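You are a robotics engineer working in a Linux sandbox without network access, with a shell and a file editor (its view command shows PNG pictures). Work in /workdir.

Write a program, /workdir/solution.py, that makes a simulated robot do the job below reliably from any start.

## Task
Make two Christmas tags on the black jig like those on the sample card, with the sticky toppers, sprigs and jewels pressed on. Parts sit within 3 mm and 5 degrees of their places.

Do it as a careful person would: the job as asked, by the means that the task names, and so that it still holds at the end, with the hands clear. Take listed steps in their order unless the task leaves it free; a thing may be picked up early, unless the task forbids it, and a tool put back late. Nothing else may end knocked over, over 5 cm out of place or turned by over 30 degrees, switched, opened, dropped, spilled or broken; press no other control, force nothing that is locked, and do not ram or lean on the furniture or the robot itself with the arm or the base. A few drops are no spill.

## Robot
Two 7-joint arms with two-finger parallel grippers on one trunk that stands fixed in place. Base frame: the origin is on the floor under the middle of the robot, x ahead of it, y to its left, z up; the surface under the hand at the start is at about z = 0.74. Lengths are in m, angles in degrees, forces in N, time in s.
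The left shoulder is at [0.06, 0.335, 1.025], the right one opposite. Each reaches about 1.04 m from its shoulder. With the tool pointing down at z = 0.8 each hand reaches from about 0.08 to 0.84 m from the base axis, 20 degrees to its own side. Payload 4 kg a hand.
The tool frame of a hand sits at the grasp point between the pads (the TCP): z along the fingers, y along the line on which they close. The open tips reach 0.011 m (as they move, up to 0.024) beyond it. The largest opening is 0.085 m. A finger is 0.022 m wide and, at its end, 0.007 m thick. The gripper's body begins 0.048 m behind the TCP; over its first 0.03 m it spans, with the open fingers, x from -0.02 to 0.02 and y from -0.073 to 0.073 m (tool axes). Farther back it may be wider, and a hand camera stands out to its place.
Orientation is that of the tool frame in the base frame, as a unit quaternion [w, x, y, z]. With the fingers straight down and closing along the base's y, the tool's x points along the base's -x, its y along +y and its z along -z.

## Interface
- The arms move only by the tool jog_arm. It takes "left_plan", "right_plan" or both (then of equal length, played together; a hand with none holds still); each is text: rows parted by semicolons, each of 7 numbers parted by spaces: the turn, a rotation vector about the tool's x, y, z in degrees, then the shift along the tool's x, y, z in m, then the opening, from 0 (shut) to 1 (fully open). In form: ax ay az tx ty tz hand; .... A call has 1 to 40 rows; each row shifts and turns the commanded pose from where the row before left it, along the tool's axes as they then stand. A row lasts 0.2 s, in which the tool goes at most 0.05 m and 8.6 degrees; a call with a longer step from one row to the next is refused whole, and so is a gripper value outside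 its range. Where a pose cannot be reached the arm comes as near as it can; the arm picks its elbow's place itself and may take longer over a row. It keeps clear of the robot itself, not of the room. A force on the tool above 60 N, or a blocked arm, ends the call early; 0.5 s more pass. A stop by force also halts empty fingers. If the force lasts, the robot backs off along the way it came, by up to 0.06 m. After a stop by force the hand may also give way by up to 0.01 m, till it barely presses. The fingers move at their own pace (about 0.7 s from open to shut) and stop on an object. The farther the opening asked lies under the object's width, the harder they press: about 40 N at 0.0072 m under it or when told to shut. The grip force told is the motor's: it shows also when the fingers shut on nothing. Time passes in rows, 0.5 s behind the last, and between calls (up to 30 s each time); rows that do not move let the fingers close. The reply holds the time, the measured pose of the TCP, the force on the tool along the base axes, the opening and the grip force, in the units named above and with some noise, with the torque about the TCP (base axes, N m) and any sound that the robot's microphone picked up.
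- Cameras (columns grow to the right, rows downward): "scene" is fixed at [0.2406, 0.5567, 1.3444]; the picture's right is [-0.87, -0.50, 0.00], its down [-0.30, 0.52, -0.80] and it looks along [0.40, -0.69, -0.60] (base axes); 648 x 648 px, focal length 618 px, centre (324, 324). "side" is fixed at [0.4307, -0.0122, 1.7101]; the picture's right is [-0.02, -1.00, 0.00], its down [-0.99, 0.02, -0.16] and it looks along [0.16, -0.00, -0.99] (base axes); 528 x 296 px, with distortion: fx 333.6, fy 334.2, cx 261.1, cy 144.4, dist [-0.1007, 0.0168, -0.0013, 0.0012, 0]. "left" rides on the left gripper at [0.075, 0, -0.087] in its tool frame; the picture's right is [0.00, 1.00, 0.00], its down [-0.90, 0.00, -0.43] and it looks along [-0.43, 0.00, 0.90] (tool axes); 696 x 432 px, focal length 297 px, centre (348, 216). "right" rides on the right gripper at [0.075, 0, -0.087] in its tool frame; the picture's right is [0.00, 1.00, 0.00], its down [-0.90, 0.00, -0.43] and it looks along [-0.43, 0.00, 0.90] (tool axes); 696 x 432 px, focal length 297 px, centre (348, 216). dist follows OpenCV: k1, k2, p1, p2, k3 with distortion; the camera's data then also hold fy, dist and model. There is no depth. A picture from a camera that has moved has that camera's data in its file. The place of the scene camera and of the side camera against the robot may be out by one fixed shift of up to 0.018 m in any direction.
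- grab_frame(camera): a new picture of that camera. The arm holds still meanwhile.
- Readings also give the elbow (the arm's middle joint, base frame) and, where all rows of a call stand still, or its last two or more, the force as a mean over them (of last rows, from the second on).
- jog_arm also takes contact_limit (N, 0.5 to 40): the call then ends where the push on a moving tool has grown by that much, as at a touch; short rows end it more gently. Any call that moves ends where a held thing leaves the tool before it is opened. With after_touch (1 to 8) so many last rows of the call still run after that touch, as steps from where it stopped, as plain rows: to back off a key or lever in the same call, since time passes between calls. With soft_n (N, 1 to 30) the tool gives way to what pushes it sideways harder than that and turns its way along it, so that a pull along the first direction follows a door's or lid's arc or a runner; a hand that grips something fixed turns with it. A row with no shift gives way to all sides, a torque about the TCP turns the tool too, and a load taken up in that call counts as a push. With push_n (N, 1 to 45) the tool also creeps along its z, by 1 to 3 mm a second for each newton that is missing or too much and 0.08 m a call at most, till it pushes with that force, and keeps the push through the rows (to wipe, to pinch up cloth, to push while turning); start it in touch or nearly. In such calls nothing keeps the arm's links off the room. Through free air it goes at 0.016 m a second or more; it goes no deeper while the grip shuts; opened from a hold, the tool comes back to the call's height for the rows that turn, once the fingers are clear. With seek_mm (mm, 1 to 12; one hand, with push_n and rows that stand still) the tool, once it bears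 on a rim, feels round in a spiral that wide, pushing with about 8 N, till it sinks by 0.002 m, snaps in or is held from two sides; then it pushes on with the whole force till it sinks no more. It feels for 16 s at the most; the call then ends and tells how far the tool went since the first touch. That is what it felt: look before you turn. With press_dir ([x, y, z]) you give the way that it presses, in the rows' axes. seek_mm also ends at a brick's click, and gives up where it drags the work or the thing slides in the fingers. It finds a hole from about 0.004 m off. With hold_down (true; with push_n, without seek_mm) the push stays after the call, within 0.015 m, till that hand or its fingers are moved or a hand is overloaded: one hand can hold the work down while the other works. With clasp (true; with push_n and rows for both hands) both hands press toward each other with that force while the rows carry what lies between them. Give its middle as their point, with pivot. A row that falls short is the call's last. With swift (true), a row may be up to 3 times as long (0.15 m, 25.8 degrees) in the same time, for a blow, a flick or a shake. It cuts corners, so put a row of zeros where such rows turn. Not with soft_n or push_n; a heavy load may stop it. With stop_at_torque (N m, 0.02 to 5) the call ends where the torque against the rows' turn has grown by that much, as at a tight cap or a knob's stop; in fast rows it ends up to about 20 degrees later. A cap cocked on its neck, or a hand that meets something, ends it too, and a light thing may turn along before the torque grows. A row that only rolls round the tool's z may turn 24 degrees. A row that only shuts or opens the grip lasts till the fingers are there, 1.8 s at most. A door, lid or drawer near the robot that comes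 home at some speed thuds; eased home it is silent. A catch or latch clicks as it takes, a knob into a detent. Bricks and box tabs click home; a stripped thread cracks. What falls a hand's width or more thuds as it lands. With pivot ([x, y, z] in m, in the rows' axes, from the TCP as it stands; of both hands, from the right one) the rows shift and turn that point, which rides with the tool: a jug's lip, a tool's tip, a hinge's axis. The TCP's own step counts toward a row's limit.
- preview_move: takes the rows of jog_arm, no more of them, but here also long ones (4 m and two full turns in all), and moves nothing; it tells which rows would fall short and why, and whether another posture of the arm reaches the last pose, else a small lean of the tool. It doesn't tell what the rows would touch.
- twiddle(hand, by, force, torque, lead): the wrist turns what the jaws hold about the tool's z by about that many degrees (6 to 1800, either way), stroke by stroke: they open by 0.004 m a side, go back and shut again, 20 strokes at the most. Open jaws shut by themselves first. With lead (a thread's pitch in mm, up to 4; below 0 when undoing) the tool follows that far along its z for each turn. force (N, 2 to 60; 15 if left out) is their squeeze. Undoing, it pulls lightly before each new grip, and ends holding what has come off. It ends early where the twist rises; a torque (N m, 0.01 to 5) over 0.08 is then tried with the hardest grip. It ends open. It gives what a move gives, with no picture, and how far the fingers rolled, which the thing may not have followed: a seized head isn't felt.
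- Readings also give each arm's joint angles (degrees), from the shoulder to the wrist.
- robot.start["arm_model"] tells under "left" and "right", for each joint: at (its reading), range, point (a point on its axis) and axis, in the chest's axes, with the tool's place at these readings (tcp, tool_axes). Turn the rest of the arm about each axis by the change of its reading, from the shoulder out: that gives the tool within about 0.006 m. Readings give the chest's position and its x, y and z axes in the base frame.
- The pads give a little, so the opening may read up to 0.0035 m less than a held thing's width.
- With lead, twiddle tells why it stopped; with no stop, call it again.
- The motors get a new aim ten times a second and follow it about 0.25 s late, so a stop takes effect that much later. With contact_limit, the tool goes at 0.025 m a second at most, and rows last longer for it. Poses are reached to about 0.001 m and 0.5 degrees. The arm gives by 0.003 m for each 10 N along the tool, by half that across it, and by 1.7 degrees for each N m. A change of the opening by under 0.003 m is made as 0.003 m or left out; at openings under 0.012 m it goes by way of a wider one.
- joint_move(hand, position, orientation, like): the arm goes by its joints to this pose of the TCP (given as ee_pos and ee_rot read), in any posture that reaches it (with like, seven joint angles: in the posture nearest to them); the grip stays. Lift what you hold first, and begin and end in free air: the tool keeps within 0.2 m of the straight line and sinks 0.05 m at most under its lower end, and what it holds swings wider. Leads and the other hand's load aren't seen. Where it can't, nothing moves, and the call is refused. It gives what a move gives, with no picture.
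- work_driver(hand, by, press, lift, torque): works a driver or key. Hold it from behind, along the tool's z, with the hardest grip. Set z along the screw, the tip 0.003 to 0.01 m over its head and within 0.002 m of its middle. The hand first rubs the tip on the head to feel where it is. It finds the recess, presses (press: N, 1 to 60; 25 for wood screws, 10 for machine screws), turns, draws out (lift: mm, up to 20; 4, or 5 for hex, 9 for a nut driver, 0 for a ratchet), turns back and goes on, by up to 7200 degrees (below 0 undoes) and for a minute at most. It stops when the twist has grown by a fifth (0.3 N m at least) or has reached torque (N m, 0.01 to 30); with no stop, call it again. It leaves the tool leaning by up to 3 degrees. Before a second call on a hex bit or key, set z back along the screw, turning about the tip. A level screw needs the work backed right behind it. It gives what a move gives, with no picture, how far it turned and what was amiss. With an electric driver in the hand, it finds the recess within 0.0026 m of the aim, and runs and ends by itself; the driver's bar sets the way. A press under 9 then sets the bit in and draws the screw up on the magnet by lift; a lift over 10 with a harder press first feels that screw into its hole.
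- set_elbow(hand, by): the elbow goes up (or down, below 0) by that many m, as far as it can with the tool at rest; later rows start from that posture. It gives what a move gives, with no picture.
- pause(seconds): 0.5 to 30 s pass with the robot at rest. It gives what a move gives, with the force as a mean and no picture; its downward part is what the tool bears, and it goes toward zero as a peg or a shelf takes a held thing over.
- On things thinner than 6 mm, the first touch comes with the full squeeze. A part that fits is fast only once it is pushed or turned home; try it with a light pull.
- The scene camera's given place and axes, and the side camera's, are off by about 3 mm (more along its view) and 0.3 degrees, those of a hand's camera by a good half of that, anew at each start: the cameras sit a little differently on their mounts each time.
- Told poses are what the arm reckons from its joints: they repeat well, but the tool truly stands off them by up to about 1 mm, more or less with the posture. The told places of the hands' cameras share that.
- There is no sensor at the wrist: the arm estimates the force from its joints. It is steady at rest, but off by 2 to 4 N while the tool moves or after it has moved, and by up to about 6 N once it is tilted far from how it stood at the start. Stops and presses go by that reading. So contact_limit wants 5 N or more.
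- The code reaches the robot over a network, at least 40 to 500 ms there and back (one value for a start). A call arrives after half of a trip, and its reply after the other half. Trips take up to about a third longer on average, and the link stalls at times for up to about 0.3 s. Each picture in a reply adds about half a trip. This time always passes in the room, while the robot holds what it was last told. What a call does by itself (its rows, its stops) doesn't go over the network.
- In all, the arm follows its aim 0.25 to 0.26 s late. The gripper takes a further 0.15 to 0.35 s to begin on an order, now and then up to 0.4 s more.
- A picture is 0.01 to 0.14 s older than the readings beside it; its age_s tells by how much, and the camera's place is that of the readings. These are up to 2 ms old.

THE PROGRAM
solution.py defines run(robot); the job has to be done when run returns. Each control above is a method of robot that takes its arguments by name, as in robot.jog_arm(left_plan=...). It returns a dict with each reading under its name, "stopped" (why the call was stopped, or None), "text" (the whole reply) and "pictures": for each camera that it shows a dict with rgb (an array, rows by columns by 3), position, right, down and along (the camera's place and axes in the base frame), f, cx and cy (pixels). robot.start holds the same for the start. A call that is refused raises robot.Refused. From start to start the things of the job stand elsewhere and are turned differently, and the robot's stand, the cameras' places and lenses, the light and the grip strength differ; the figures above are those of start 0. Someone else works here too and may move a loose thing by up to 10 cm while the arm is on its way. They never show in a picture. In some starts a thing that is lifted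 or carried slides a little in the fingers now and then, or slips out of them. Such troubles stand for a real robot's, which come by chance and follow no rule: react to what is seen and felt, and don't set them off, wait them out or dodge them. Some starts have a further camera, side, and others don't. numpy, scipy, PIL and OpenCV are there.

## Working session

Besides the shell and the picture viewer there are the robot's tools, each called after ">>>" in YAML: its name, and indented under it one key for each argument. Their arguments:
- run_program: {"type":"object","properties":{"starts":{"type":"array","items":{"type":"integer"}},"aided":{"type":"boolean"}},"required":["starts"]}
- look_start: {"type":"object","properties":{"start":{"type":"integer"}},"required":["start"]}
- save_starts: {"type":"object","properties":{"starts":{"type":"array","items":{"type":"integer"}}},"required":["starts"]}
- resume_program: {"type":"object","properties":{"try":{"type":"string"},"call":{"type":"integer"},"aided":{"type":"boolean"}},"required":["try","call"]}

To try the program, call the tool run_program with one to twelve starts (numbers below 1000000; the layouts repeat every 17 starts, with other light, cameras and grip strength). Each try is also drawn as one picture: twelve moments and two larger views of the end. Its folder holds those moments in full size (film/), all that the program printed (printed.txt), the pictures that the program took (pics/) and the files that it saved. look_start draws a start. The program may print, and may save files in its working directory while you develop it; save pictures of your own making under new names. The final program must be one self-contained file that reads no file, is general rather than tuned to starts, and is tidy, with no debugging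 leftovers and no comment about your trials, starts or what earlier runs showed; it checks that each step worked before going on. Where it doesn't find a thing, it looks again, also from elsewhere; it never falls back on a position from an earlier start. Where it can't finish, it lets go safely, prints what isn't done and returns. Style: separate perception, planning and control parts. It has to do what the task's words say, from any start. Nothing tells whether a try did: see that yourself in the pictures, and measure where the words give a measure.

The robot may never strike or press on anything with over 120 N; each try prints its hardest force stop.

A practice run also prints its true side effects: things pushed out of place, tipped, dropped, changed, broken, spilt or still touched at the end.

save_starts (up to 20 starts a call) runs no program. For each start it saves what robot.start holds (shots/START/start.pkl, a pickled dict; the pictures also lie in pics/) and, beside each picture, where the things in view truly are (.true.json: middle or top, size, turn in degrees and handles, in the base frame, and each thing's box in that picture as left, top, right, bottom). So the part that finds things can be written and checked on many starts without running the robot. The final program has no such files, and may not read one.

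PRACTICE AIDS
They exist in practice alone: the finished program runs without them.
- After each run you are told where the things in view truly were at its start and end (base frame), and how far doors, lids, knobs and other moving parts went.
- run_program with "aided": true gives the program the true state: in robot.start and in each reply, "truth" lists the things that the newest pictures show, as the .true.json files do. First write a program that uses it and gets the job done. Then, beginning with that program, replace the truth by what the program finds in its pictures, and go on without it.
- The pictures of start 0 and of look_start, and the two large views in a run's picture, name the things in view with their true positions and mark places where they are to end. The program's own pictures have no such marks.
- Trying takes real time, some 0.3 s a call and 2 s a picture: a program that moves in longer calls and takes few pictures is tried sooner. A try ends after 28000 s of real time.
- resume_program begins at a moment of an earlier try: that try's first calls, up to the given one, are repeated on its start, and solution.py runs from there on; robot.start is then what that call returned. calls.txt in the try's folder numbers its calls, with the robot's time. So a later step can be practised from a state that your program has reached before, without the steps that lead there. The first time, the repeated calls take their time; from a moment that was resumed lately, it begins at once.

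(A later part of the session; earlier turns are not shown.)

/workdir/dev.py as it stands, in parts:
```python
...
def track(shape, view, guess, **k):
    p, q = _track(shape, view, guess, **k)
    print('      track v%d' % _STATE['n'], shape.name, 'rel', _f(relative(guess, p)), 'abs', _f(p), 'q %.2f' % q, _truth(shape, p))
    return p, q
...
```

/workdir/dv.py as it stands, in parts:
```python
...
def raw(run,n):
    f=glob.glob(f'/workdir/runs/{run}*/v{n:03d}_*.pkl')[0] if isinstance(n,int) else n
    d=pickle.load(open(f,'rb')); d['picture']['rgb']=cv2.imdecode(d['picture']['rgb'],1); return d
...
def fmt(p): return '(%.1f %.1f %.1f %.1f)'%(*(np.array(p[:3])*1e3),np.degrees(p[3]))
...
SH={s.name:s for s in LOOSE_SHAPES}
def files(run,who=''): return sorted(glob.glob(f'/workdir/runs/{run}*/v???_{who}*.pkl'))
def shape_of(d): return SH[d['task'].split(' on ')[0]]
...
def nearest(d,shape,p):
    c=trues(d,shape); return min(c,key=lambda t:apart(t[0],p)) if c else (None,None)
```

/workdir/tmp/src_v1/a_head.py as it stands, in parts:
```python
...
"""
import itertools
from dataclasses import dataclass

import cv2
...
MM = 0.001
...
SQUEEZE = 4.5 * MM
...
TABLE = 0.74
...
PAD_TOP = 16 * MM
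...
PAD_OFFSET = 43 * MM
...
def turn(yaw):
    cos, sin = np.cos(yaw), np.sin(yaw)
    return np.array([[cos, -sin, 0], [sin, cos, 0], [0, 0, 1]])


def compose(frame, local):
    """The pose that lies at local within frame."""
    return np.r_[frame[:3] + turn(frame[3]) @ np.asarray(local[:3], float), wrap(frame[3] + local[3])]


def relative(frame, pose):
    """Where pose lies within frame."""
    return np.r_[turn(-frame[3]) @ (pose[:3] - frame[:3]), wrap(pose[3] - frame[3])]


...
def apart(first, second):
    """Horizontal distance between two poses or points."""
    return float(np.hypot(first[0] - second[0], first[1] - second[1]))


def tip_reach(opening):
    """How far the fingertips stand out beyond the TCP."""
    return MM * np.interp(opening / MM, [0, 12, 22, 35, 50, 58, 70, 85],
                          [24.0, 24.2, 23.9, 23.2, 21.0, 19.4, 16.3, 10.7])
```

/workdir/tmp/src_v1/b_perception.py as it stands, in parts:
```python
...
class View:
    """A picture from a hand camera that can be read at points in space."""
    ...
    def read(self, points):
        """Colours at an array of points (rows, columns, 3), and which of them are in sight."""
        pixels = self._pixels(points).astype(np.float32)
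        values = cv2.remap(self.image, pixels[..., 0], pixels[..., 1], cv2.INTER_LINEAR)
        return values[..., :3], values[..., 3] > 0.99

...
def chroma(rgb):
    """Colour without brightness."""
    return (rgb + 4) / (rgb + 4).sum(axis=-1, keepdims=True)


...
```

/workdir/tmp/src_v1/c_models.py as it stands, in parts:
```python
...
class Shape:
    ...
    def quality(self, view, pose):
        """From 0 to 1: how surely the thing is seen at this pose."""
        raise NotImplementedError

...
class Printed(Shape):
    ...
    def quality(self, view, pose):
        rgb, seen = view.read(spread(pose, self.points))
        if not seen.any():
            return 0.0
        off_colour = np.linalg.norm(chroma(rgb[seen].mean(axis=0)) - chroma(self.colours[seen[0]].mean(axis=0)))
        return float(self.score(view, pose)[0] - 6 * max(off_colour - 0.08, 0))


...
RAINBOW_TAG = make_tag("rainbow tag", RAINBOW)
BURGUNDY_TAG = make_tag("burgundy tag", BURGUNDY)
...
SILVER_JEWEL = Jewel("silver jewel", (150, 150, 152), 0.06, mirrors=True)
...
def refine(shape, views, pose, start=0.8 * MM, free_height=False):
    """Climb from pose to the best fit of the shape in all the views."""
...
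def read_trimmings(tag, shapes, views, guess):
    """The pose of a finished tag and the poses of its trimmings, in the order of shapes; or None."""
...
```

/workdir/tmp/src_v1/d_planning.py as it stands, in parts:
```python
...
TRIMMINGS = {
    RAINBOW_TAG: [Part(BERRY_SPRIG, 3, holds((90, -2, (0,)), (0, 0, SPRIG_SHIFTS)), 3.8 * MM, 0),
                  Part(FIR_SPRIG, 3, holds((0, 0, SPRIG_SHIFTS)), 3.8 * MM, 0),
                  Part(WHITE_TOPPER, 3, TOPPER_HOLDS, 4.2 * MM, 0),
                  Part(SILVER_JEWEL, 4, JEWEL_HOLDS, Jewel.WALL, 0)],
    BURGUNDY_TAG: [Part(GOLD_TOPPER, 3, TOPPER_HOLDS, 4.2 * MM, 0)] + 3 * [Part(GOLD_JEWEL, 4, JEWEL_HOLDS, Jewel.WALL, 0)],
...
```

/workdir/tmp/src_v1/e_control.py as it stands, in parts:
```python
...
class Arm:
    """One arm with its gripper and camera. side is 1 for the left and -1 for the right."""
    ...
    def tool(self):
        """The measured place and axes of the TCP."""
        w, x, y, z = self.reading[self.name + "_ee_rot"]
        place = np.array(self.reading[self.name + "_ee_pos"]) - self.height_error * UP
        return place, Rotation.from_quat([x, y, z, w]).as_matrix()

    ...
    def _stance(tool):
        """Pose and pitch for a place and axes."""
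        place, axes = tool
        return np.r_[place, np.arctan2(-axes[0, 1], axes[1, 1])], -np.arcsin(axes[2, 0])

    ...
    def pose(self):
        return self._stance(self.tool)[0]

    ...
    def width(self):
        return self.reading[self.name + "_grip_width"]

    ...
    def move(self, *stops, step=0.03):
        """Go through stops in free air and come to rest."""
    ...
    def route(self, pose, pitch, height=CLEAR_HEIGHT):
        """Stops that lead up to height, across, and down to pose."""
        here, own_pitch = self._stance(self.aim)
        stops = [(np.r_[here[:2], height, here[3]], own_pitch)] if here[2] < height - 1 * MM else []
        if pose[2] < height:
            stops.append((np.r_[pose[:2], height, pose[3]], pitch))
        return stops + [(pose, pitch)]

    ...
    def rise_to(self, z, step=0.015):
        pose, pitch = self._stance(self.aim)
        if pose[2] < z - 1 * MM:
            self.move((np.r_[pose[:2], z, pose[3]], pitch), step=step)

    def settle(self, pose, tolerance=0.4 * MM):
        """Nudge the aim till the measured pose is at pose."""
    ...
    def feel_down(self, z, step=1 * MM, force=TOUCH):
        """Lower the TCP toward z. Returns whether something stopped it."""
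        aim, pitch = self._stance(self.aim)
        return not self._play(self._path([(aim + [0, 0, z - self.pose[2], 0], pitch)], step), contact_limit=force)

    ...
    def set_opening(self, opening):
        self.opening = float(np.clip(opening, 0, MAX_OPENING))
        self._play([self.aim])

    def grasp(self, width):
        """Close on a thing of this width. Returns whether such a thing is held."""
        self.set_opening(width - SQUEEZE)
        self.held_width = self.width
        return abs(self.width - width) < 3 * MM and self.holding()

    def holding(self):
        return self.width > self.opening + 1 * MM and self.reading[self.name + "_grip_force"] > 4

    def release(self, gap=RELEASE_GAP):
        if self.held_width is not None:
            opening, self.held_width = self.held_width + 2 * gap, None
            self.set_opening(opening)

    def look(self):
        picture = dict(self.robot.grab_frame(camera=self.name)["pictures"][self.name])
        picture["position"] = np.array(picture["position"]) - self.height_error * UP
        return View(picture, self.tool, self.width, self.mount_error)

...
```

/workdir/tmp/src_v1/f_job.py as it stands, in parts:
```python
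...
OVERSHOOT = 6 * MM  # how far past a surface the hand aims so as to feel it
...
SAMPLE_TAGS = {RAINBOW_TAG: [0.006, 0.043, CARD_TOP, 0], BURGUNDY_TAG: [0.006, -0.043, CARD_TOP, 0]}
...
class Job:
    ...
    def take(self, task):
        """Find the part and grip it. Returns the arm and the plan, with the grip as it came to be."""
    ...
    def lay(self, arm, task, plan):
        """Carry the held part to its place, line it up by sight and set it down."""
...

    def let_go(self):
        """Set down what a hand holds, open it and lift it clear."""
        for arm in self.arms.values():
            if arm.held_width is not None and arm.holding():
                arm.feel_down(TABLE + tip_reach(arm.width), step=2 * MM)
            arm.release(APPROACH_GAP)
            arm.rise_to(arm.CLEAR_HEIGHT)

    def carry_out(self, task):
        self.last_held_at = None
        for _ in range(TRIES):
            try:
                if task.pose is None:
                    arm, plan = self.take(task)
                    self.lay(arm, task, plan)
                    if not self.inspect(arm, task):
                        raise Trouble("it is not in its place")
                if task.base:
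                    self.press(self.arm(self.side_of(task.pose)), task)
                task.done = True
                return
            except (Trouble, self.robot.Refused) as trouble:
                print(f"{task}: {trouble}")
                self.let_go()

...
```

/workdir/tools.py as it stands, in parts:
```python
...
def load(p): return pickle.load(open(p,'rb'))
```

View /workdir/tmp/m.png

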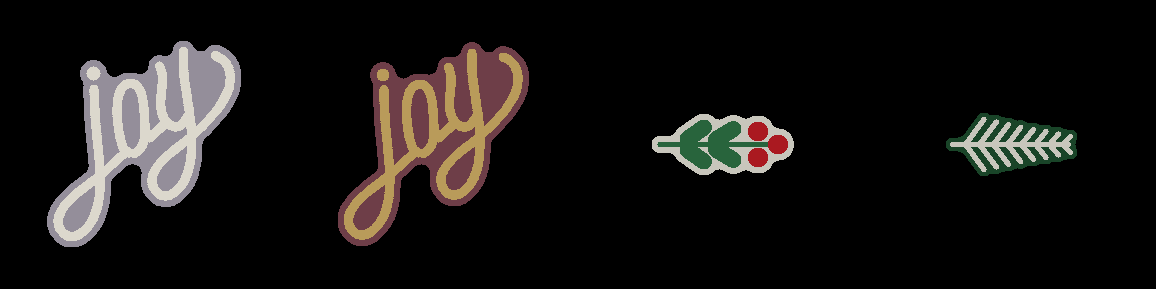

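```bash
cd /workdir && ./py - <<'E'
def sub(path, old, new, count=1):
    s=open(path).read(); assert s.count(old)>=1, (path, old); open(path,'w').write(s.replace(old,new,count))
p='src/e_control.py'
s=open(p).read()
a=s.index('    def grasp('); b=s.index('    def holding')
s=s[:a]+'''    def grasp(self, width):
        """Close on a thing of this width. Returns whether one is held; if not, the fingers are open again."""
        opening = self.opening
        self.set_opening(width - SQUEEZE)
        if abs(self.width - width) < 3 * MM and self.holding():
            self.held_width, self.taken_at = self.width, self.pose
            return True
        self.set_opening(opening)
        return False

'''+s[b:]
a=s.index('    def put_back('); b=s.index('    def look(')
s=s[:a]+'''    def carry_back(self):
        """Bring the held thing back over where it was taken."""
        above = self.taken_at + [0, 0, 0.01, 0]
        self.move(*self.route(above, self.pitch, max(above[2], self.pose[2]) + 0.015), step=0.02)
        self.settle(above)

    def set_down(self):
        self.feel_down(TABLE + tip_reach(self.width) - OVERSHOOT, step=2 * MM)

'''+s[b:]
open(p,'w').write(s)
p='src/f_job.py'
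sub(p,'''            arm, plan = self.take(task)
            try:
                self.lay(arm, task, plan)
            finally:
                task.left_at = arm.pose
''','''            arm, plan = self.take(task)
            self.lay(arm, task, plan)
            task.left_at = arm.pose
''')
s=open(p).read()
a=s.index('    def let_go('); b=s.index('    def next_task')
s=s[:a]+'''    def let_go(self, task):
        """Put back what a hand still holds, and lift the hands clear."""
        for arm in self.arms.values():
            if arm.held_width is not None:
                for step in (arm.carry_back, arm.set_down):
                    with suppress(Trouble, self.robot.Refused):
                        if arm.holding():
                            step()
                task.left_at = arm.pose
                arm.release()
            arm.rise_to(arm.CLEAR_HEIGHT)

'''+s[b:]
open(p,'w').write(s)
sub('src/a_head.py','import itertools\n','import itertools\nfrom contextlib import suppress\n')
E
./build.sh dev.py; cat > tmp/t1.py <<'E'
from dv import *
import time
pads=pickle.load(open('tmp/pads.pkl','rb'))
def wb(run,f):
    d=raw(run,f); c=np.mean(pads[(run,d['side'])],0); g=chroma(np.array([122.,126,128]))/chroma(c)
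    v=View(d['picture'],d['tool'],d['width'],d['mount'],g); v.d=d; return v
RUNS=['009_start1','009_start2','009_start3','009_start4']
if __name__=='__main__':
  for run in RUNS:
    jig,card=pads[run]
    fs=files(run,'read_sample')
    for tag,side in ((BURGUNDY_TAG,-1),(RAINBOW_TAG,1)):
        vs=[v for v in (wb(run,f) for f in fs) if v.d['side']==side]
        r=read_trimmings(tag,[p.shape for p in TRIMMINGS[tag]],vs,compose(card,SAMPLE_TAGS[tag]))
        print(run,len(vs),r and [fmt(relative(r[0],p)) for p in r[1]], r and side>0 and ['%.2f'%SILVER_JEWEL.quality(v,r[1][-1]) for v in vs])
    out=[]
    for f in files(run,'inspect')[:30]:
        v=wb(run,f); d=v.d; tag=SH[d['task'].split(' on the ')[-1]]
        tgt=compose(jig,[0,PAD_OFFSET*(1 if tag is RAINBOW_TAG else -1),PAD_TOP,0])
        p,q=track(tag,v,tgt,reach=3*MM,swing=np.radians(3)); fr=refine(tag,[v],p,0.4*MM,free_height=True)
        t=nearest(d,tag,tgt)[1]
        out.append('%.2f/%.1f%s'%(q,(fr[2]-p[2])*1e3,'' if t and t['tilt']==0 and t['foot_top_z'][0]==0.756 else '!'))
    print(' '.join(out))
E
./py tmp/t1.py; cat > tmp/t2.py <<'E'
import sys; sys.path.insert(0,'/workdir/tmp')
from t1 import *
for run in RUNS:
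    for f in files(run,'sight_in')[:26]:
        v=wb(run,f); d=v.d; sh=shape_of(d); p,t=nearest(d,sh,v.tool[0])
        if t is None or apart(p,v.tool[0])>0.03: continue
        yaw=Arm._stance(v.tool)[0][3]; p[2]=t['foot_top_z'][0]
        row=[]
        for up,dx in ((0,0),(3,0),(0,3),(0,-3)):
            g=p+np.r_[turn(yaw)@[dx*MM,0,up*MM],0]; t0=time.time()
            r,q=track_held(sh.in_hand,v,g,yaw,p[2]-0.008)
            e=turn(-yaw)@(r-p)[:3]*1e3; row.append('(%4.1f %4.1f %4.1f q%.2f)'%(*e,q))
        print(run[-1],f.split('/v')[-1][:3],sh.name[:9].ljust(9),*row,'%.1fs'%(time.time()-t0),t['tilt'] or '')
E
./py tmp/t2.py
```

```text
009_start1 3 ['(-4.2 0.3 2.0 -1.2)', '(-40.8 6.0 2.0 0.0)', '(-28.6 -17.1 2.0 0.0)', '(31.5 14.0 2.0 0.0)'] False
009_start1 3 ['(-41.0 8.3 2.0 -0.1)', '(30.4 3.2 2.0 8.0)', '(-4.5 -0.0 2.0 0.1)', '(-31.0 -18.0 2.0 0.0)'] ['0.91', '0.71', '1.00']
0.96/-0.2 0.99/0.6 0.96/-0.2 0.98/0.5 0.98/0.9 0.98/0.8 0.96/0.5 0.91/-0.2 0.96/-0.4 0.98/1.1
009_start2 3 ['(-4.2 0.3 2.0 -1.2)', '(-41.0 6.1 2.0 0.0)', '(31.2 14.1 2.0 0.0)', '(-28.9 -17.2 2.0 0.0)'] False
009_start2 3 ['(-40.7 8.2 2.0 0.0)', '(31.0 3.2 2.0 8.0)', '(-4.0 -0.1 2.0 -0.1)', '(-30.7 -18.2 2.0 0.0)'] ['1.00', '0.85', '1.00']
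0.98/0.6 0.98/0.6 0.99/0.7 0.99/0.6
009_start3 3 ['(-4.1 0.2 2.0 -1.0)', '(-28.4 -17.0 2.0 0.0)', '(-40.5 6.1 2.0 0.0)', '(31.6 14.0 2.0 0.0)'] False
009_start3 3 ['(-40.8 8.2 2.0 0.1)', '(30.8 3.2 2.0 8.2)', '(-4.1 -0.0 2.0 -0.1)', '(-30.5 -18.1 2.0 0.0)'] ['1.00', '0.88', '0.94']
0.98/0.0 0.98/0.5 0.98/0.1 0.98/0.3 0.98/0.2 0.97/0.4 0.97/0.0
009_start4 3 ['(-4.3 0.3 2.0 -1.1)', '(31.3 14.2 2.0 0.0)', '(-28.9 -17.2 2.0 0.0)', '(-41.0 6.2 2.0 0.0)'] False
009_start4 4 ['(-40.8 8.3 2.0 0.0)', '(30.6 3.2 2.0 8.2)', '(-4.2 -0.0 2.0 -0.0)', '(-30.7 -18.0 2.0 0.0)'] ['1.00', '0.71', '1.00', '0.91']
0.92/0.3 0.99/1.0 0.92/0.4 0.98/1.3 0.98/1.1 0.99/1.1
1 016 burgundy  (-0.8  0.5  0.0 q0.95) (-0.1  0.5 -0.9 q0.95) (-0.8  0.5  0.0 q0.95) (-0.8  0.5  0.0 q0.95) 0.2s 
1 021 rainbow t (-0.4  1.2  0.0 q0.96) (-0.2  1.2 -0.2 q0.96) (-0.4  1.2  0.0 q0.96) (-0.4  1.2  0.0 q0.97) 0.2s 
1 026 gold topp (-0.1  1.2 -1.6 q0.67) (-0.1  1.3 -1.6 q0.63) ( 2.9  1.4 -6.4 q0.67) (-1.1  1.2  0.0 q0.67) 0.1s 
1 027 gold topp (-0.1  2.0 -1.8 q0.67) (-0.1  1.9 -1.7 q0.62) ( 2.9  2.1 -6.5 q0.67) (-1.2  1.9  0.0 q0.67) 0.1s 
1 032 berry spr (-0.1 -0.2  0.0 q0.59) ( 0.0 -0.2 -0.2 q0.56) ( 3.0 -0.2 -4.2 q0.59) (-0.1 -0.2  0.0 q0.59) 0.1s 
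1 033 berry spr ( 0.7 -0.8  0.0 q0.59) ( 0.0 -0.8  0.8 q0.57) ( 3.0 -0.8 -3.1 q0.59) ( 0.7 -0.8  0.0 q0.59) 0.1s 
1 038 fir sprig ( 0.1  0.9  0.0 q0.79) (-0.0  0.8 -0.0 q0.74) ( 3.0  0.9 -4.1 q0.79) ( 0.1  0.9  0.0 q0.79) 0.1s 
1 039 fir sprig ( 0.3  0.4  0.0 q0.82) (-0.0  0.4  0.3 q0.78) ( 3.0  0.5 -3.9 q0.82) ( 0.3  0.4  0.0 q0.82) 0.1s 
1 044 white top ( 0.1  0.9  0.0 q0.50) (-0.1  0.8  0.4 q0.45) ( 2.9  1.0 -4.6 q0.50) ( 0.1  0.9  0.0 q0.50) 0.1s 
1 045 white top (-0.2  0.5  0.0 q0.52) (-0.0  0.5 -0.1 q0.45) ( 3.0  0.7 -5.1 q0.52) (-0.2  0.5  0.0 q0.52) 0.1s 
1 050 gold jewe ( 0.0  1.6  0.0 q0.67) (-0.0  2.0  0.3 q0.61) ( 3.0  1.7 -4.2 q0.67) ( 0.0  1.6  0.0 q0.67) 0.0s 
1 051 gold jewe (-0.3  1.5  0.0 q0.81) (-0.0  1.9 -0.1 q0.69) ( 3.0  1.5 -4.7 q0.81) (-0.3  1.5  0.0 q0.81) 0.0s 
1 056 gold jewe (-0.0  2.1  0.0 q0.62) (-0.1  2.5  0.2 q0.58) ( 3.0  2.2 -4.1 q0.62) (-0.0  2.1  0.0 q0.62) 0.0s 
1 057 gold jewe ( 0.6  1.4  0.0 q0.77) (-0.0  1.8  0.8 q0.68) ( 3.0  1.4 -3.2 q0.77) ( 0.6  1.4  0.0 q0.77) 0.0s 
1 062 gold jewe (-0.0  1.4 -1.6 q0.76) ( 0.0  0.2 -1.4 q0.52) ( 3.0  1.4 -5.3 q0.76) (-1.3  1.4  0.0 q0.76) 0.0s 1
1 063 gold jewe (-1.1  1.3  0.0 q0.69) (-0.0  1.6 -1.1 q0.69) ( 3.0  1.3 -5.0 q0.69) (-1.1  1.3  0.0 q0.69) 0.0s 1
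1 090 silver je (-0.6 -0.6  0.0 q0.83) ( 0.0 -0.8 -0.6 q0.80) ( 3.0 -0.6 -5.0 q0.83) (-0.6 -0.6  0.0 q0.83) 0.0s 
1 091 silver je (-0.3 -0.8  0.0 q0.87) ( 0.6 -1.0  3.0 q0.47) ( 3.0 -1.1  0.0 q0.51) (-3.0  0.7 -5.6 q0.63) 0.0s 
1 092 silver je ( 0.1 -0.6  0.0 q0.87) ( 0.2 -1.0  3.0 q0.68) ( 2.5 -1.0  0.0 q0.66) ( 0.1 -0.6  0.0 q0.87) 0.0s 
2 016 burgundy  (-0.1 -0.4  0.0 q0.94) (-0.0 -0.4 -0.1 q0.94) (-0.1 -0.4  0.0 q0.94) (-0.1 -0.4  0.0 q0.94) 0.2s 
2 029 burgundy  (-0.5 -0.1  1.8 q0.75) (-1.1 -0.7  5.6 q0.80) ( 5.8 -0.2  0.0 q0.70) (-0.5 -0.1  1.8 q0.75) 0.2s 3
2 042 rainbow t (-0.2  0.7  0.0 q0.99) (-0.5  0.7  0.4 q0.99) (-0.2  0.7  0.0 q0.99) (-0.2  0.7  0.0 q0.99) 0.2s 
2 047 berry spr (-0.7  0.0  0.0 q0.58) (-0.0  0.1 -1.3 q0.57) ( 3.0  0.0 -5.2 q0.58) (-0.7  0.0  0.0 q0.58) 0.1s 
2 048 berry spr (-0.2 -0.5  0.0 q0.60) ( 0.0 -0.4 -0.2 q0.58) ( 3.0 -0.5 -4.5 q0.60) (-0.2 -0.5  0.0 q0.60) 0.1s 
2 053 fir sprig ( 0.6  0.7  0.0 q0.85) (-0.0  0.6  0.8 q0.78) ( 3.0  0.7 -3.5 q0.85) ( 0.6  0.7  0.0 q0.85) 0.1s 
2 054 fir sprig (-0.4  0.8  0.0 q0.87) (-0.0  0.7 -0.7 q0.81) ( 3.0  0.8 -5.0 q0.87) (-0.4  0.8  0.0 q0.87) 0.1s 
2 059 white top (-0.2  0.6  0.0 q0.49) (-0.0  0.6 -0.0 q0.44) ( 2.9  0.8 -5.2 q0.49) (-0.2  0.6  0.0 q0.49) 0.1s 
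2 060 white top (-0.1  0.1  0.0 q0.49) (-0.0  0.2  0.0 q0.45) ( 3.0  0.3 -5.0 q0.49) (-0.1  0.1  0.0 q0.49) 0.1s 
2 064 white top ( 0.0  0.9  0.0 q0.48) (-0.1  1.0  0.3 q0.43) ( 2.9  1.1 -4.8 q0.48) ( 0.0  0.9  0.0 q0.48) 0.1s 
2 065 white top ( 0.1  0.4  0.0 q0.49) (-0.0  0.5  0.4 q0.43) ( 3.0  0.6 -4.6 q0.49) ( 0.1  0.4  0.0 q0.49) 0.1s 
3 016 burgundy  ( 0.9 -0.6  0.0 q0.94) ( 0.9 -0.6  0.0 q0.94) ( 0.9 -0.6  0.0 q0.94) ( 0.9 -0.6  0.0 q0.94) 0.2s 
3 021 rainbow t (-0.3 -0.1  0.0 q0.99) (-0.2 -0.1  0.0 q0.99) (-0.3 -0.1  0.0 q0.99) (-0.3 -0.1  0.0 q0.99) 0.2s 
3 026 gold topp ( 0.1  0.2  0.0 q0.67) (-0.0  0.2  0.1 q0.63) ( 3.0  0.3 -4.7 q0.67) ( 0.1  0.2  0.0 q0.67) 0.1s 
3 027 gold topp (-0.5  0.3  0.0 q0.68) (-0.0  0.4 -0.8 q0.63) ( 3.0  0.4 -5.7 q0.68) (-0.5  0.3  0.0 q0.68) 0.1s 
3 032 berry spr (-0.2  0.7  0.0 q0.66) (-0.0  0.8 -0.5 q0.64) ( 3.0  0.8 -4.5 q0.66) (-0.2  0.7  0.0 q0.66) 0.1s 
3 033 berry spr (-0.4  0.2  0.0 q0.67) (-0.0  0.2 -0.6 q0.64) ( 3.0  0.2 -4.7 q0.67) (-0.4  0.2  0.0 q0.67) 0.1s 
3 038 fir sprig (-0.5  1.1  0.0 q0.78) (-0.0  1.0 -0.7 q0.68) ( 3.0  1.1 -4.3 q0.78) (-0.5  1.0  0.0 q0.78) 0.1s 
3 039 fir sprig (-0.2  0.5  0.0 q0.84) (-0.0  0.4 -0.3 q0.77) ( 3.0  0.5 -4.0 q0.84) (-0.2  0.5  0.0 q0.84) 0.1s 
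3 044 white top (-0.4  0.6  0.0 q0.53) (-0.1  0.7 -0.6 q0.48) ( 2.9  0.9 -5.4 q0.53) (-0.4  0.6  0.0 q0.53) 0.1s 
3 045 white top (-0.7  0.2  0.0 q0.53) (-0.0  0.5 -1.2 q0.48) ( 3.0  0.6 -6.0 q0.53) (-0.7  0.2  0.0 q0.53) 0.1s 
3 050 gold jewe (-0.0 -0.9 -1.5 q0.39) (-0.0 -1.0 -1.2 q0.38) ( 3.0 -0.3 -3.5 q0.39) (-2.1 -1.0  0.0 q0.38) 0.0s 
3 054 gold jewe (-0.2 -2.2 -8.0 q0.75) (-0.0 -0.7 -0.0 q0.38) ( 3.0 -0.4 -3.8 q0.47) (-3.1 -2.1 -4.7 q0.69) 0.0s 
3 055 gold jewe ( 0.2 -1.6  0.0 q0.64) (-0.1 -1.7  0.6 q0.64) ( 2.9 -1.7 -3.5 q0.64) ( 0.2 -1.6  0.0 q0.64) 0.0s 
3 062 gold jewe (-0.0 -1.1 -4.6 q0.53) (-0.0 -0.7  3.0 q0.39) ( 2.1 -0.2  0.0 q0.40) (-3.3 -1.0  0.0 q0.53) 0.0s 
3 068 gold jewe ( 1.2  1.0  0.0 q0.62) (-0.8  1.4  3.0 q0.62) ( 7.6  0.9  0.0 q0.69) ( 1.2  1.0  0.0 q0.62) 0.0s 
3 165 silver je (-0.6  0.5  0.0 q0.98) (-0.0  0.4 -0.6 q0.93) ( 3.0  0.6 -5.1 q0.98) (-0.6  0.5  0.0 q0.98) 0.0s 
3 166 silver je (-0.1  0.2  0.0 q0.90) (-0.0  0.3 -0.0 q0.87) ( 3.0  0.3 -4.5 q0.90) (-0.1  0.2  0.0 q0.90) 0.0s 
3 172 silver je (-0.3  0.7  0.0 q0.98) (-0.0  0.7 -0.4 q0.97) ( 3.0  0.8 -4.7 q0.98) (-0.3  0.7  0.0 q0.98) 0.0s 
3 173 silver je ( 0.0  0.9  0.0 q0.87) (-0.0  0.9 -0.1 q0.87) ( 3.0  1.0 -4.2 q0.87) ( 0.0  0.9  0.0 q0.87) 0.0s 
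4 017 burgundy  (-1.1 -0.3  0.0 q0.95) (-0.4 -0.3 -1.0 q0.95) (-1.1 -0.3  0.0 q0.95) (-1.1 -0.3  0.0 q0.95) 0.2s 1
4 022 rainbow t ( 0.5  0.4  0.0 q0.95) (-0.4  0.4  1.1 q0.95) ( 0.5  0.4  0.0 q0.95) ( 0.5  0.4  0.0 q0.95) 0.2s 1
4 027 gold topp (-0.0  0.7 -2.6 q0.59) (-0.0  0.6 -2.3 q0.56) ( 3.0  0.9 -7.4 q0.59) (-1.6  0.6  0.0 q0.59) 0.1s 
4 028 gold topp (-0.0  1.0 -2.6 q0.60) (-0.0  0.9 -2.5 q0.57) ( 2.9  1.1 -7.4 q0.60) (-1.6  0.9  0.0 q0.60) 0.1s 
4 033 berry spr (-0.8 -0.1  0.0 q0.57) ( 0.0  0.2 -1.1 q0.55) ( 3.0 -0.1 -5.2 q0.57) (-0.8 -0.1  0.0 q0.57) 0.1s 
4 034 berry spr (-0.4  0.2  0.0 q0.57) ( 0.0  0.5 -0.6 q0.55) ( 3.0  0.2 -4.8 q0.57) (-0.4  0.2  0.0 q0.57) 0.1s 
4 039 fir sprig (-0.2  0.2  0.0 q0.58) ( 0.0  0.1 -0.2 q0.50) ( 3.0  0.1 -3.9 q0.58) (-0.2  0.2  0.0 q0.58) 0.1s 
4 040 fir sprig (-0.7  0.4  0.0 q0.71) ( 0.0  0.3 -0.9 q0.65) ( 3.0  0.4 -4.6 q0.71) (-0.7  0.4  0.0 q0.71) 0.1s 
4 045 white top (-0.3 -0.2  0.0 q0.47) ( 0.0 -0.3 -0.2 q0.43) ( 3.0 -0.0 -5.2 q0.47) (-0.3 -0.2  0.0 q0.47) 0.1s 
4 046 white top (-0.7 -0.1  0.0 q0.46) ( 0.0 -0.1 -1.2 q0.42) ( 3.0  0.1 -6.0 q0.46) (-0.7 -0.1  0.0 q0.46) 0.1s 
4 378 silver je (-0.2  0.5  0.0 q0.93) ( 0.0  0.6 -0.4 q0.95) ( 3.0  0.4 -4.6 q0.93) (-0.2  0.5  0.0 q0.93) 0.0s 
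4 379 silver je (-0.6  0.5  0.0 q0.84) ( 0.0  0.5 -0.9 q0.84) ( 3.0  0.4 -5.2 q0.84) (-0.5  0.6  0.0 q0.84) 0.0s 
```

```bash
cd /workdir && ls && wc -l src/* && cat build.sh && cat src/a_head.py src/b_perception.py
```

```text
ba.py
build.sh
dev.py
dv.py
explore_lib.py
main.py
pics
py
runs
shots
solution.py
src
start0
tmp
tools.py
  104 src/a_head.py
  133 src/b_perception.py
  483 src/c_models.py
  179 src/d_planning.py
  215 src/e_control.py
  424 src/f_job.py
 1538 total
#!/bin/bash
cd /workdir; cat src/[a-h]_*.py > main.py
cp main.py solution.py
if [ -n "$1" ]; then cat "$1" >> solution.py; fi
"""Make two Christmas tags on the jig, like those on the sample card.

The hand cameras find the jig, the sample and the loose parts by matching drawings of them.
The places of the trimmings are read off the sample. The tags go on the jig's pins, then the
sprigs, toppers and jewels are set on them and pressed down, as the leaflet shows.

A pose of a flat thing is [x, y, z of its underside, yaw in radians] in the base frame.
A thing's own x runs toward the tag's hole. Drawings are in mm, all else is in m.
"""
import itertools
from contextlib import suppress
from dataclasses import dataclass

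import cv2
import numpy as np
from scipy import ndimage
from scipy.interpolate import CubicSpline
from scipy.spatial import cKDTree
from scipy.spatial.transform import Rotation

MM = 0.001
UP = np.array([0.0, 0.0, 1.0])

# The arms and grippers.
SHOULDER = np.array([0.06, 0.335, 1.025])
WRIST_TO_TCP = 0.3095
WRIST_REACH = 0.721
ELBOW_OUT = [-45, 28, -62, 98, 25, 75, 125]
ARM_GIVE = 0.4 * MM  # for each newton along the tool
SQUEEZE = 4.5 * MM
MAX_OPENING = 85 * MM
FINGER_HALF_WIDTH = 11 * MM
FINGER_THICKNESS = 7.5 * MM

# Each hand's heights are shifted so that the table lies at TABLE. The others count from there.
TABLE = 0.74
CARD_TOP = 2 * MM
PAD_TOP = 16 * MM
PEDESTAL_TOP = 22 * MM

# The jig: two pads, each with a pin for the tag's hole and two guide pins (x, y, radius).
PAD_OFFSET = 43 * MM
PAD_PINS = MM * np.array([(45, 0, 2.3), (-47, 32.2, 2.5), (-47, -32.2, 2.5)])

PLACE_TOLERANCE = 3 * MM
TURN_TOLERANCE = np.radians(5)


class Trouble(Exception):
    """A step did not work."""


# --------------------------------------------------------------------------------------
# Geometry
# --------------------------------------------------------------------------------------

def wrap(angle):
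    return (angle + np.pi) % (2 * np.pi) - np.pi


def turn(yaw):
    cos, sin = np.cos(yaw), np.sin(yaw)
    return np.array([[cos, -sin, 0], [sin, cos, 0], [0, 0, 1]])


def compose(frame, local):
    """The pose that lies at local within frame."""
    return np.r_[frame[:3] + turn(frame[3]) @ np.asarray(local[:3], float), wrap(frame[3] + local[3])]


def relative(frame, pose):
    """Where pose lies within frame."""
    return np.r_[turn(-frame[3]) @ (pose[:3] - frame[:3]), wrap(pose[3] - frame[3])]


def inverse(pose):
    return relative(pose, np.zeros(4))


def spread(poses, points):
    """Points (n, 3) of a thing, for each of its poses (k, 4), in the base frame: (k, n, 3)."""
    poses = np.atleast_2d(poses)[:, None, :]
    cos, sin = np.cos(poses[..., 3]), np.sin(poses[..., 3])
    x, y, z = points.T
    return np.stack([poses[..., 0] + cos * x - sin * y, poses[..., 1] + sin * x + cos * y,
                     poses[..., 2] + z], axis=-1)


def apart(first, second):
    """Horizontal distance between two poses or points."""
    return float(np.hypot(first[0] - second[0], first[1] - second[1]))


def misfit(error):
    """The size of a pose error as a share of what the task allows."""
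    return max(np.hypot(error[0], error[1]) / PLACE_TOLERANCE, abs(error[3]) / TURN_TOLERANCE)


def tip_reach(opening):
    """How far the fingertips stand out beyond the TCP."""
    return MM * np.interp(opening / MM, [0, 12, 22, 35, 50, 58, 70, 85],
                          [24.0, 24.2, 23.9, 23.2, 21.0, 19.4, 16.3, 10.7])


# --------------------------------------------------------------------------------------
# Perception: pictures
# --------------------------------------------------------------------------------------

class View:
    """A picture from a hand camera that can be read at points in space."""

    def __init__(self, picture, tool, opening, mount_error, gains):
        """tool is the TCP's place and axes, mount_error the camera's offset from its told place
        in tool axes, and gains undo its colour cast."""
        self.tool = tool
        self.axes = np.array([picture["right"], picture["down"], picture["along"]], float)
        self.told_origin = np.array(picture["position"], float)
        self.mount_error = mount_error
        self.focal = picture["f"]
        self.centre = np.array([picture["cx"], picture["cy"]]) - 0.5
        rgb = cv2.GaussianBlur((picture["rgb"] * gains).astype(np.float32), (0, 0), 0.6)
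        self.image = np.dstack([rgb, self._past_the_gripper(rgb.shape[:2], opening)])

    @property
    def origin(self):
        return self.told_origin + self.tool[1] @ self.mount_error

    def _pixels(self, points):
        local = (points - self.origin) @ self.axes.T
        return local[..., :2] / np.maximum(local[..., 2:], 1e-3) * self.focal + self.centre

    def _past_the_gripper(self, shape, opening):
        """1 where the picture shows the room, 0 where it shows the gripper."""
        gap, tip = opening / 2 - 0.5 * MM, tip_reach(opening)
        blocks = [((-0.02, 0.02), (-0.04, 0.04), (-0.07, -0.055))]
        for side in (-1, 1):
            blocks += [((-0.0115, 0.0115), (side * gap, side * (gap + 0.009)), (tip - 0.04, tip)),
                       ((-0.009, 0.009), (side * gap, side * (gap + 0.015)), (tip - 0.04, tip - 0.006)),
                       ((-0.015, 0.016), (side * (gap + 0.001), side * (gap + 0.018)), (-0.06, tip - 0.036)),
                       ((-0.02, 0.021), (side * (gap + 0.002), side * (gap + 0.036)), (-0.06, tip - 0.049))]
        mask = np.ones(shape, np.float32)
        for block in blocks:
            corners = np.array(list(itertools.product(*block))) @ self.tool[1].T + self.tool[0]
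            cv2.fillConvexPoly(mask, cv2.convexHull(self._pixels(corners).round().astype(np.int32)), 0)
        return mask

    def read(self, points):
        """Colours at an array of points (rows, columns, 3), and which of them are in sight."""
        pixels = self._pixels(points).astype(np.float32)
        values = cv2.remap(self.image, pixels[..., 0], pixels[..., 1], cv2.INTER_LINEAR)
        return values[..., :3], values[..., 3] > 0.99

    def from_above(self, middle, radius, z, step):
        """The level z round middle as a map: its points, colours and which are in sight."""
        ticks = np.arange(-radius, radius, step)
        x, y = np.meshgrid(middle[0] + ticks, middle[1] + ticks, indexing="ij")
        points = np.dstack([x, y, np.full_like(x, z)])
        return (points, *self.read(points))


def chroma(rgb):
    """Colour without brightness."""
    return (rgb + 4) / (rgb + 4).sum(axis=-1, keepdims=True)


def contrast(first, second):
    """How much two colours differ: 0 for not at all, toward 1 for a strong edge."""
    step = np.linalg.norm(first - second, axis=-1) / ((first + second).mean(axis=-1) / 2 + 40)
    return step / (step + 0.25)


def colour_contrast(first, second):
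    """Like contrast, but a change of hue counts for much more than one of brightness."""
    hue = np.linalg.norm(chroma(first) - chroma(second), axis=-1) / 0.04
    brightness = np.log((first.sum(axis=-1) + 30) / (second.sum(axis=-1) + 30)) / 0.35
    step = np.hypot(hue, brightness)
    return step / (step + 1.5)


def weighted_mean(values, weights):
    return (values * weights).sum(axis=1) / np.maximum(weights.sum(axis=1), 1e-6)


class Drawing:
    """A small top view of a thing, in mm about its middle."""
    STEP = 0.125

    def __init__(self, half_size):
        self.half = int(half_size / self.STEP)
        self.rgb = np.zeros((2 * self.half + 1, 2 * self.half + 1, 3), np.uint8)

    @property
    def mask(self):
        return self.rgb.any(axis=2)

    def _cells(self, points):
        return (np.array(points, float)[:, ::-1] / self.STEP + self.half).round().astype(np.int32)

    def polygon(self, colour, corners):
        cv2.fillPoly(self.rgb, [self._cells(corners)], colour)

    def box(self, colour, x, y, half_x, half_y):
        self.polygon(colour, [(x + a * half_x, y + b * half_y) for a, b in ((1, 1), (1, -1), (-1, -1), (-1, 1))])

    def stroke(self, colour, width, points):
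        """A smooth line through points; a single point gives a dot."""
        points = np.array(points, float)
        if len(points) > 2:
            along = np.r_[0, np.cumsum(np.linalg.norm(np.diff(points, axis=0), axis=1) ** 0.5)]
            points = CubicSpline(along, points, bc_type="natural")(np.linspace(0, along[-1], 200))
        cells = self._cells(np.vstack([points, points[-1:]]))
        cv2.polylines(self.rgb, [cells], False, colour, int(width / self.STEP))

    def backing(self, colour, border, rounding=2.0):
        """Lay a sheet under what is drawn, cut out with this border."""
        grown = ndimage.distance_transform_edt(~self.mask) * self.STEP < border + rounding
        sheet = ndimage.distance_transform_edt(ndimage.binary_fill_holes(grown)) * self.STEP > rounding
        self.rgb[sheet & ~self.mask] = colour

    def outline(self):
        """Points along the outer edge, in m."""
        contours, _ = cv2.findContours(self.mask.astype(np.uint8), cv2.RETR_EXTERNAL, cv2.CHAIN_APPROX_NONE)
        return (max(contours, key=len)[::4, 0, ::-1] - self.half) * self.STEP * MM

    def render(self, step, yaw=0.0):
        """Colours and mask on a grid of this step (m), for the thing turned by yaw."""
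        shrink = self.STEP * MM / step
        size = 2 * int(self.half * shrink / 2) * 2 + 1
        layers = np.dstack([self.rgb, self.mask]).astype(np.float32)
        layers = cv2.resize(layers, (2 * size, 2 * size), interpolation=cv2.INTER_AREA)
        scale = shrink * len(self.rgb) / (2 * size)
        matrix = cv2.getRotationMatrix2D((size - 0.5, size - 0.5), np.degrees(yaw), scale)
        matrix[:, 2] += (size - 1) / 2 - (size - 0.5)
        layers = cv2.warpAffine(layers, matrix, (size, size))
        return layers[..., :3] / np.maximum(layers[..., 3:], 1e-3), layers[..., 3] > 0.8
```

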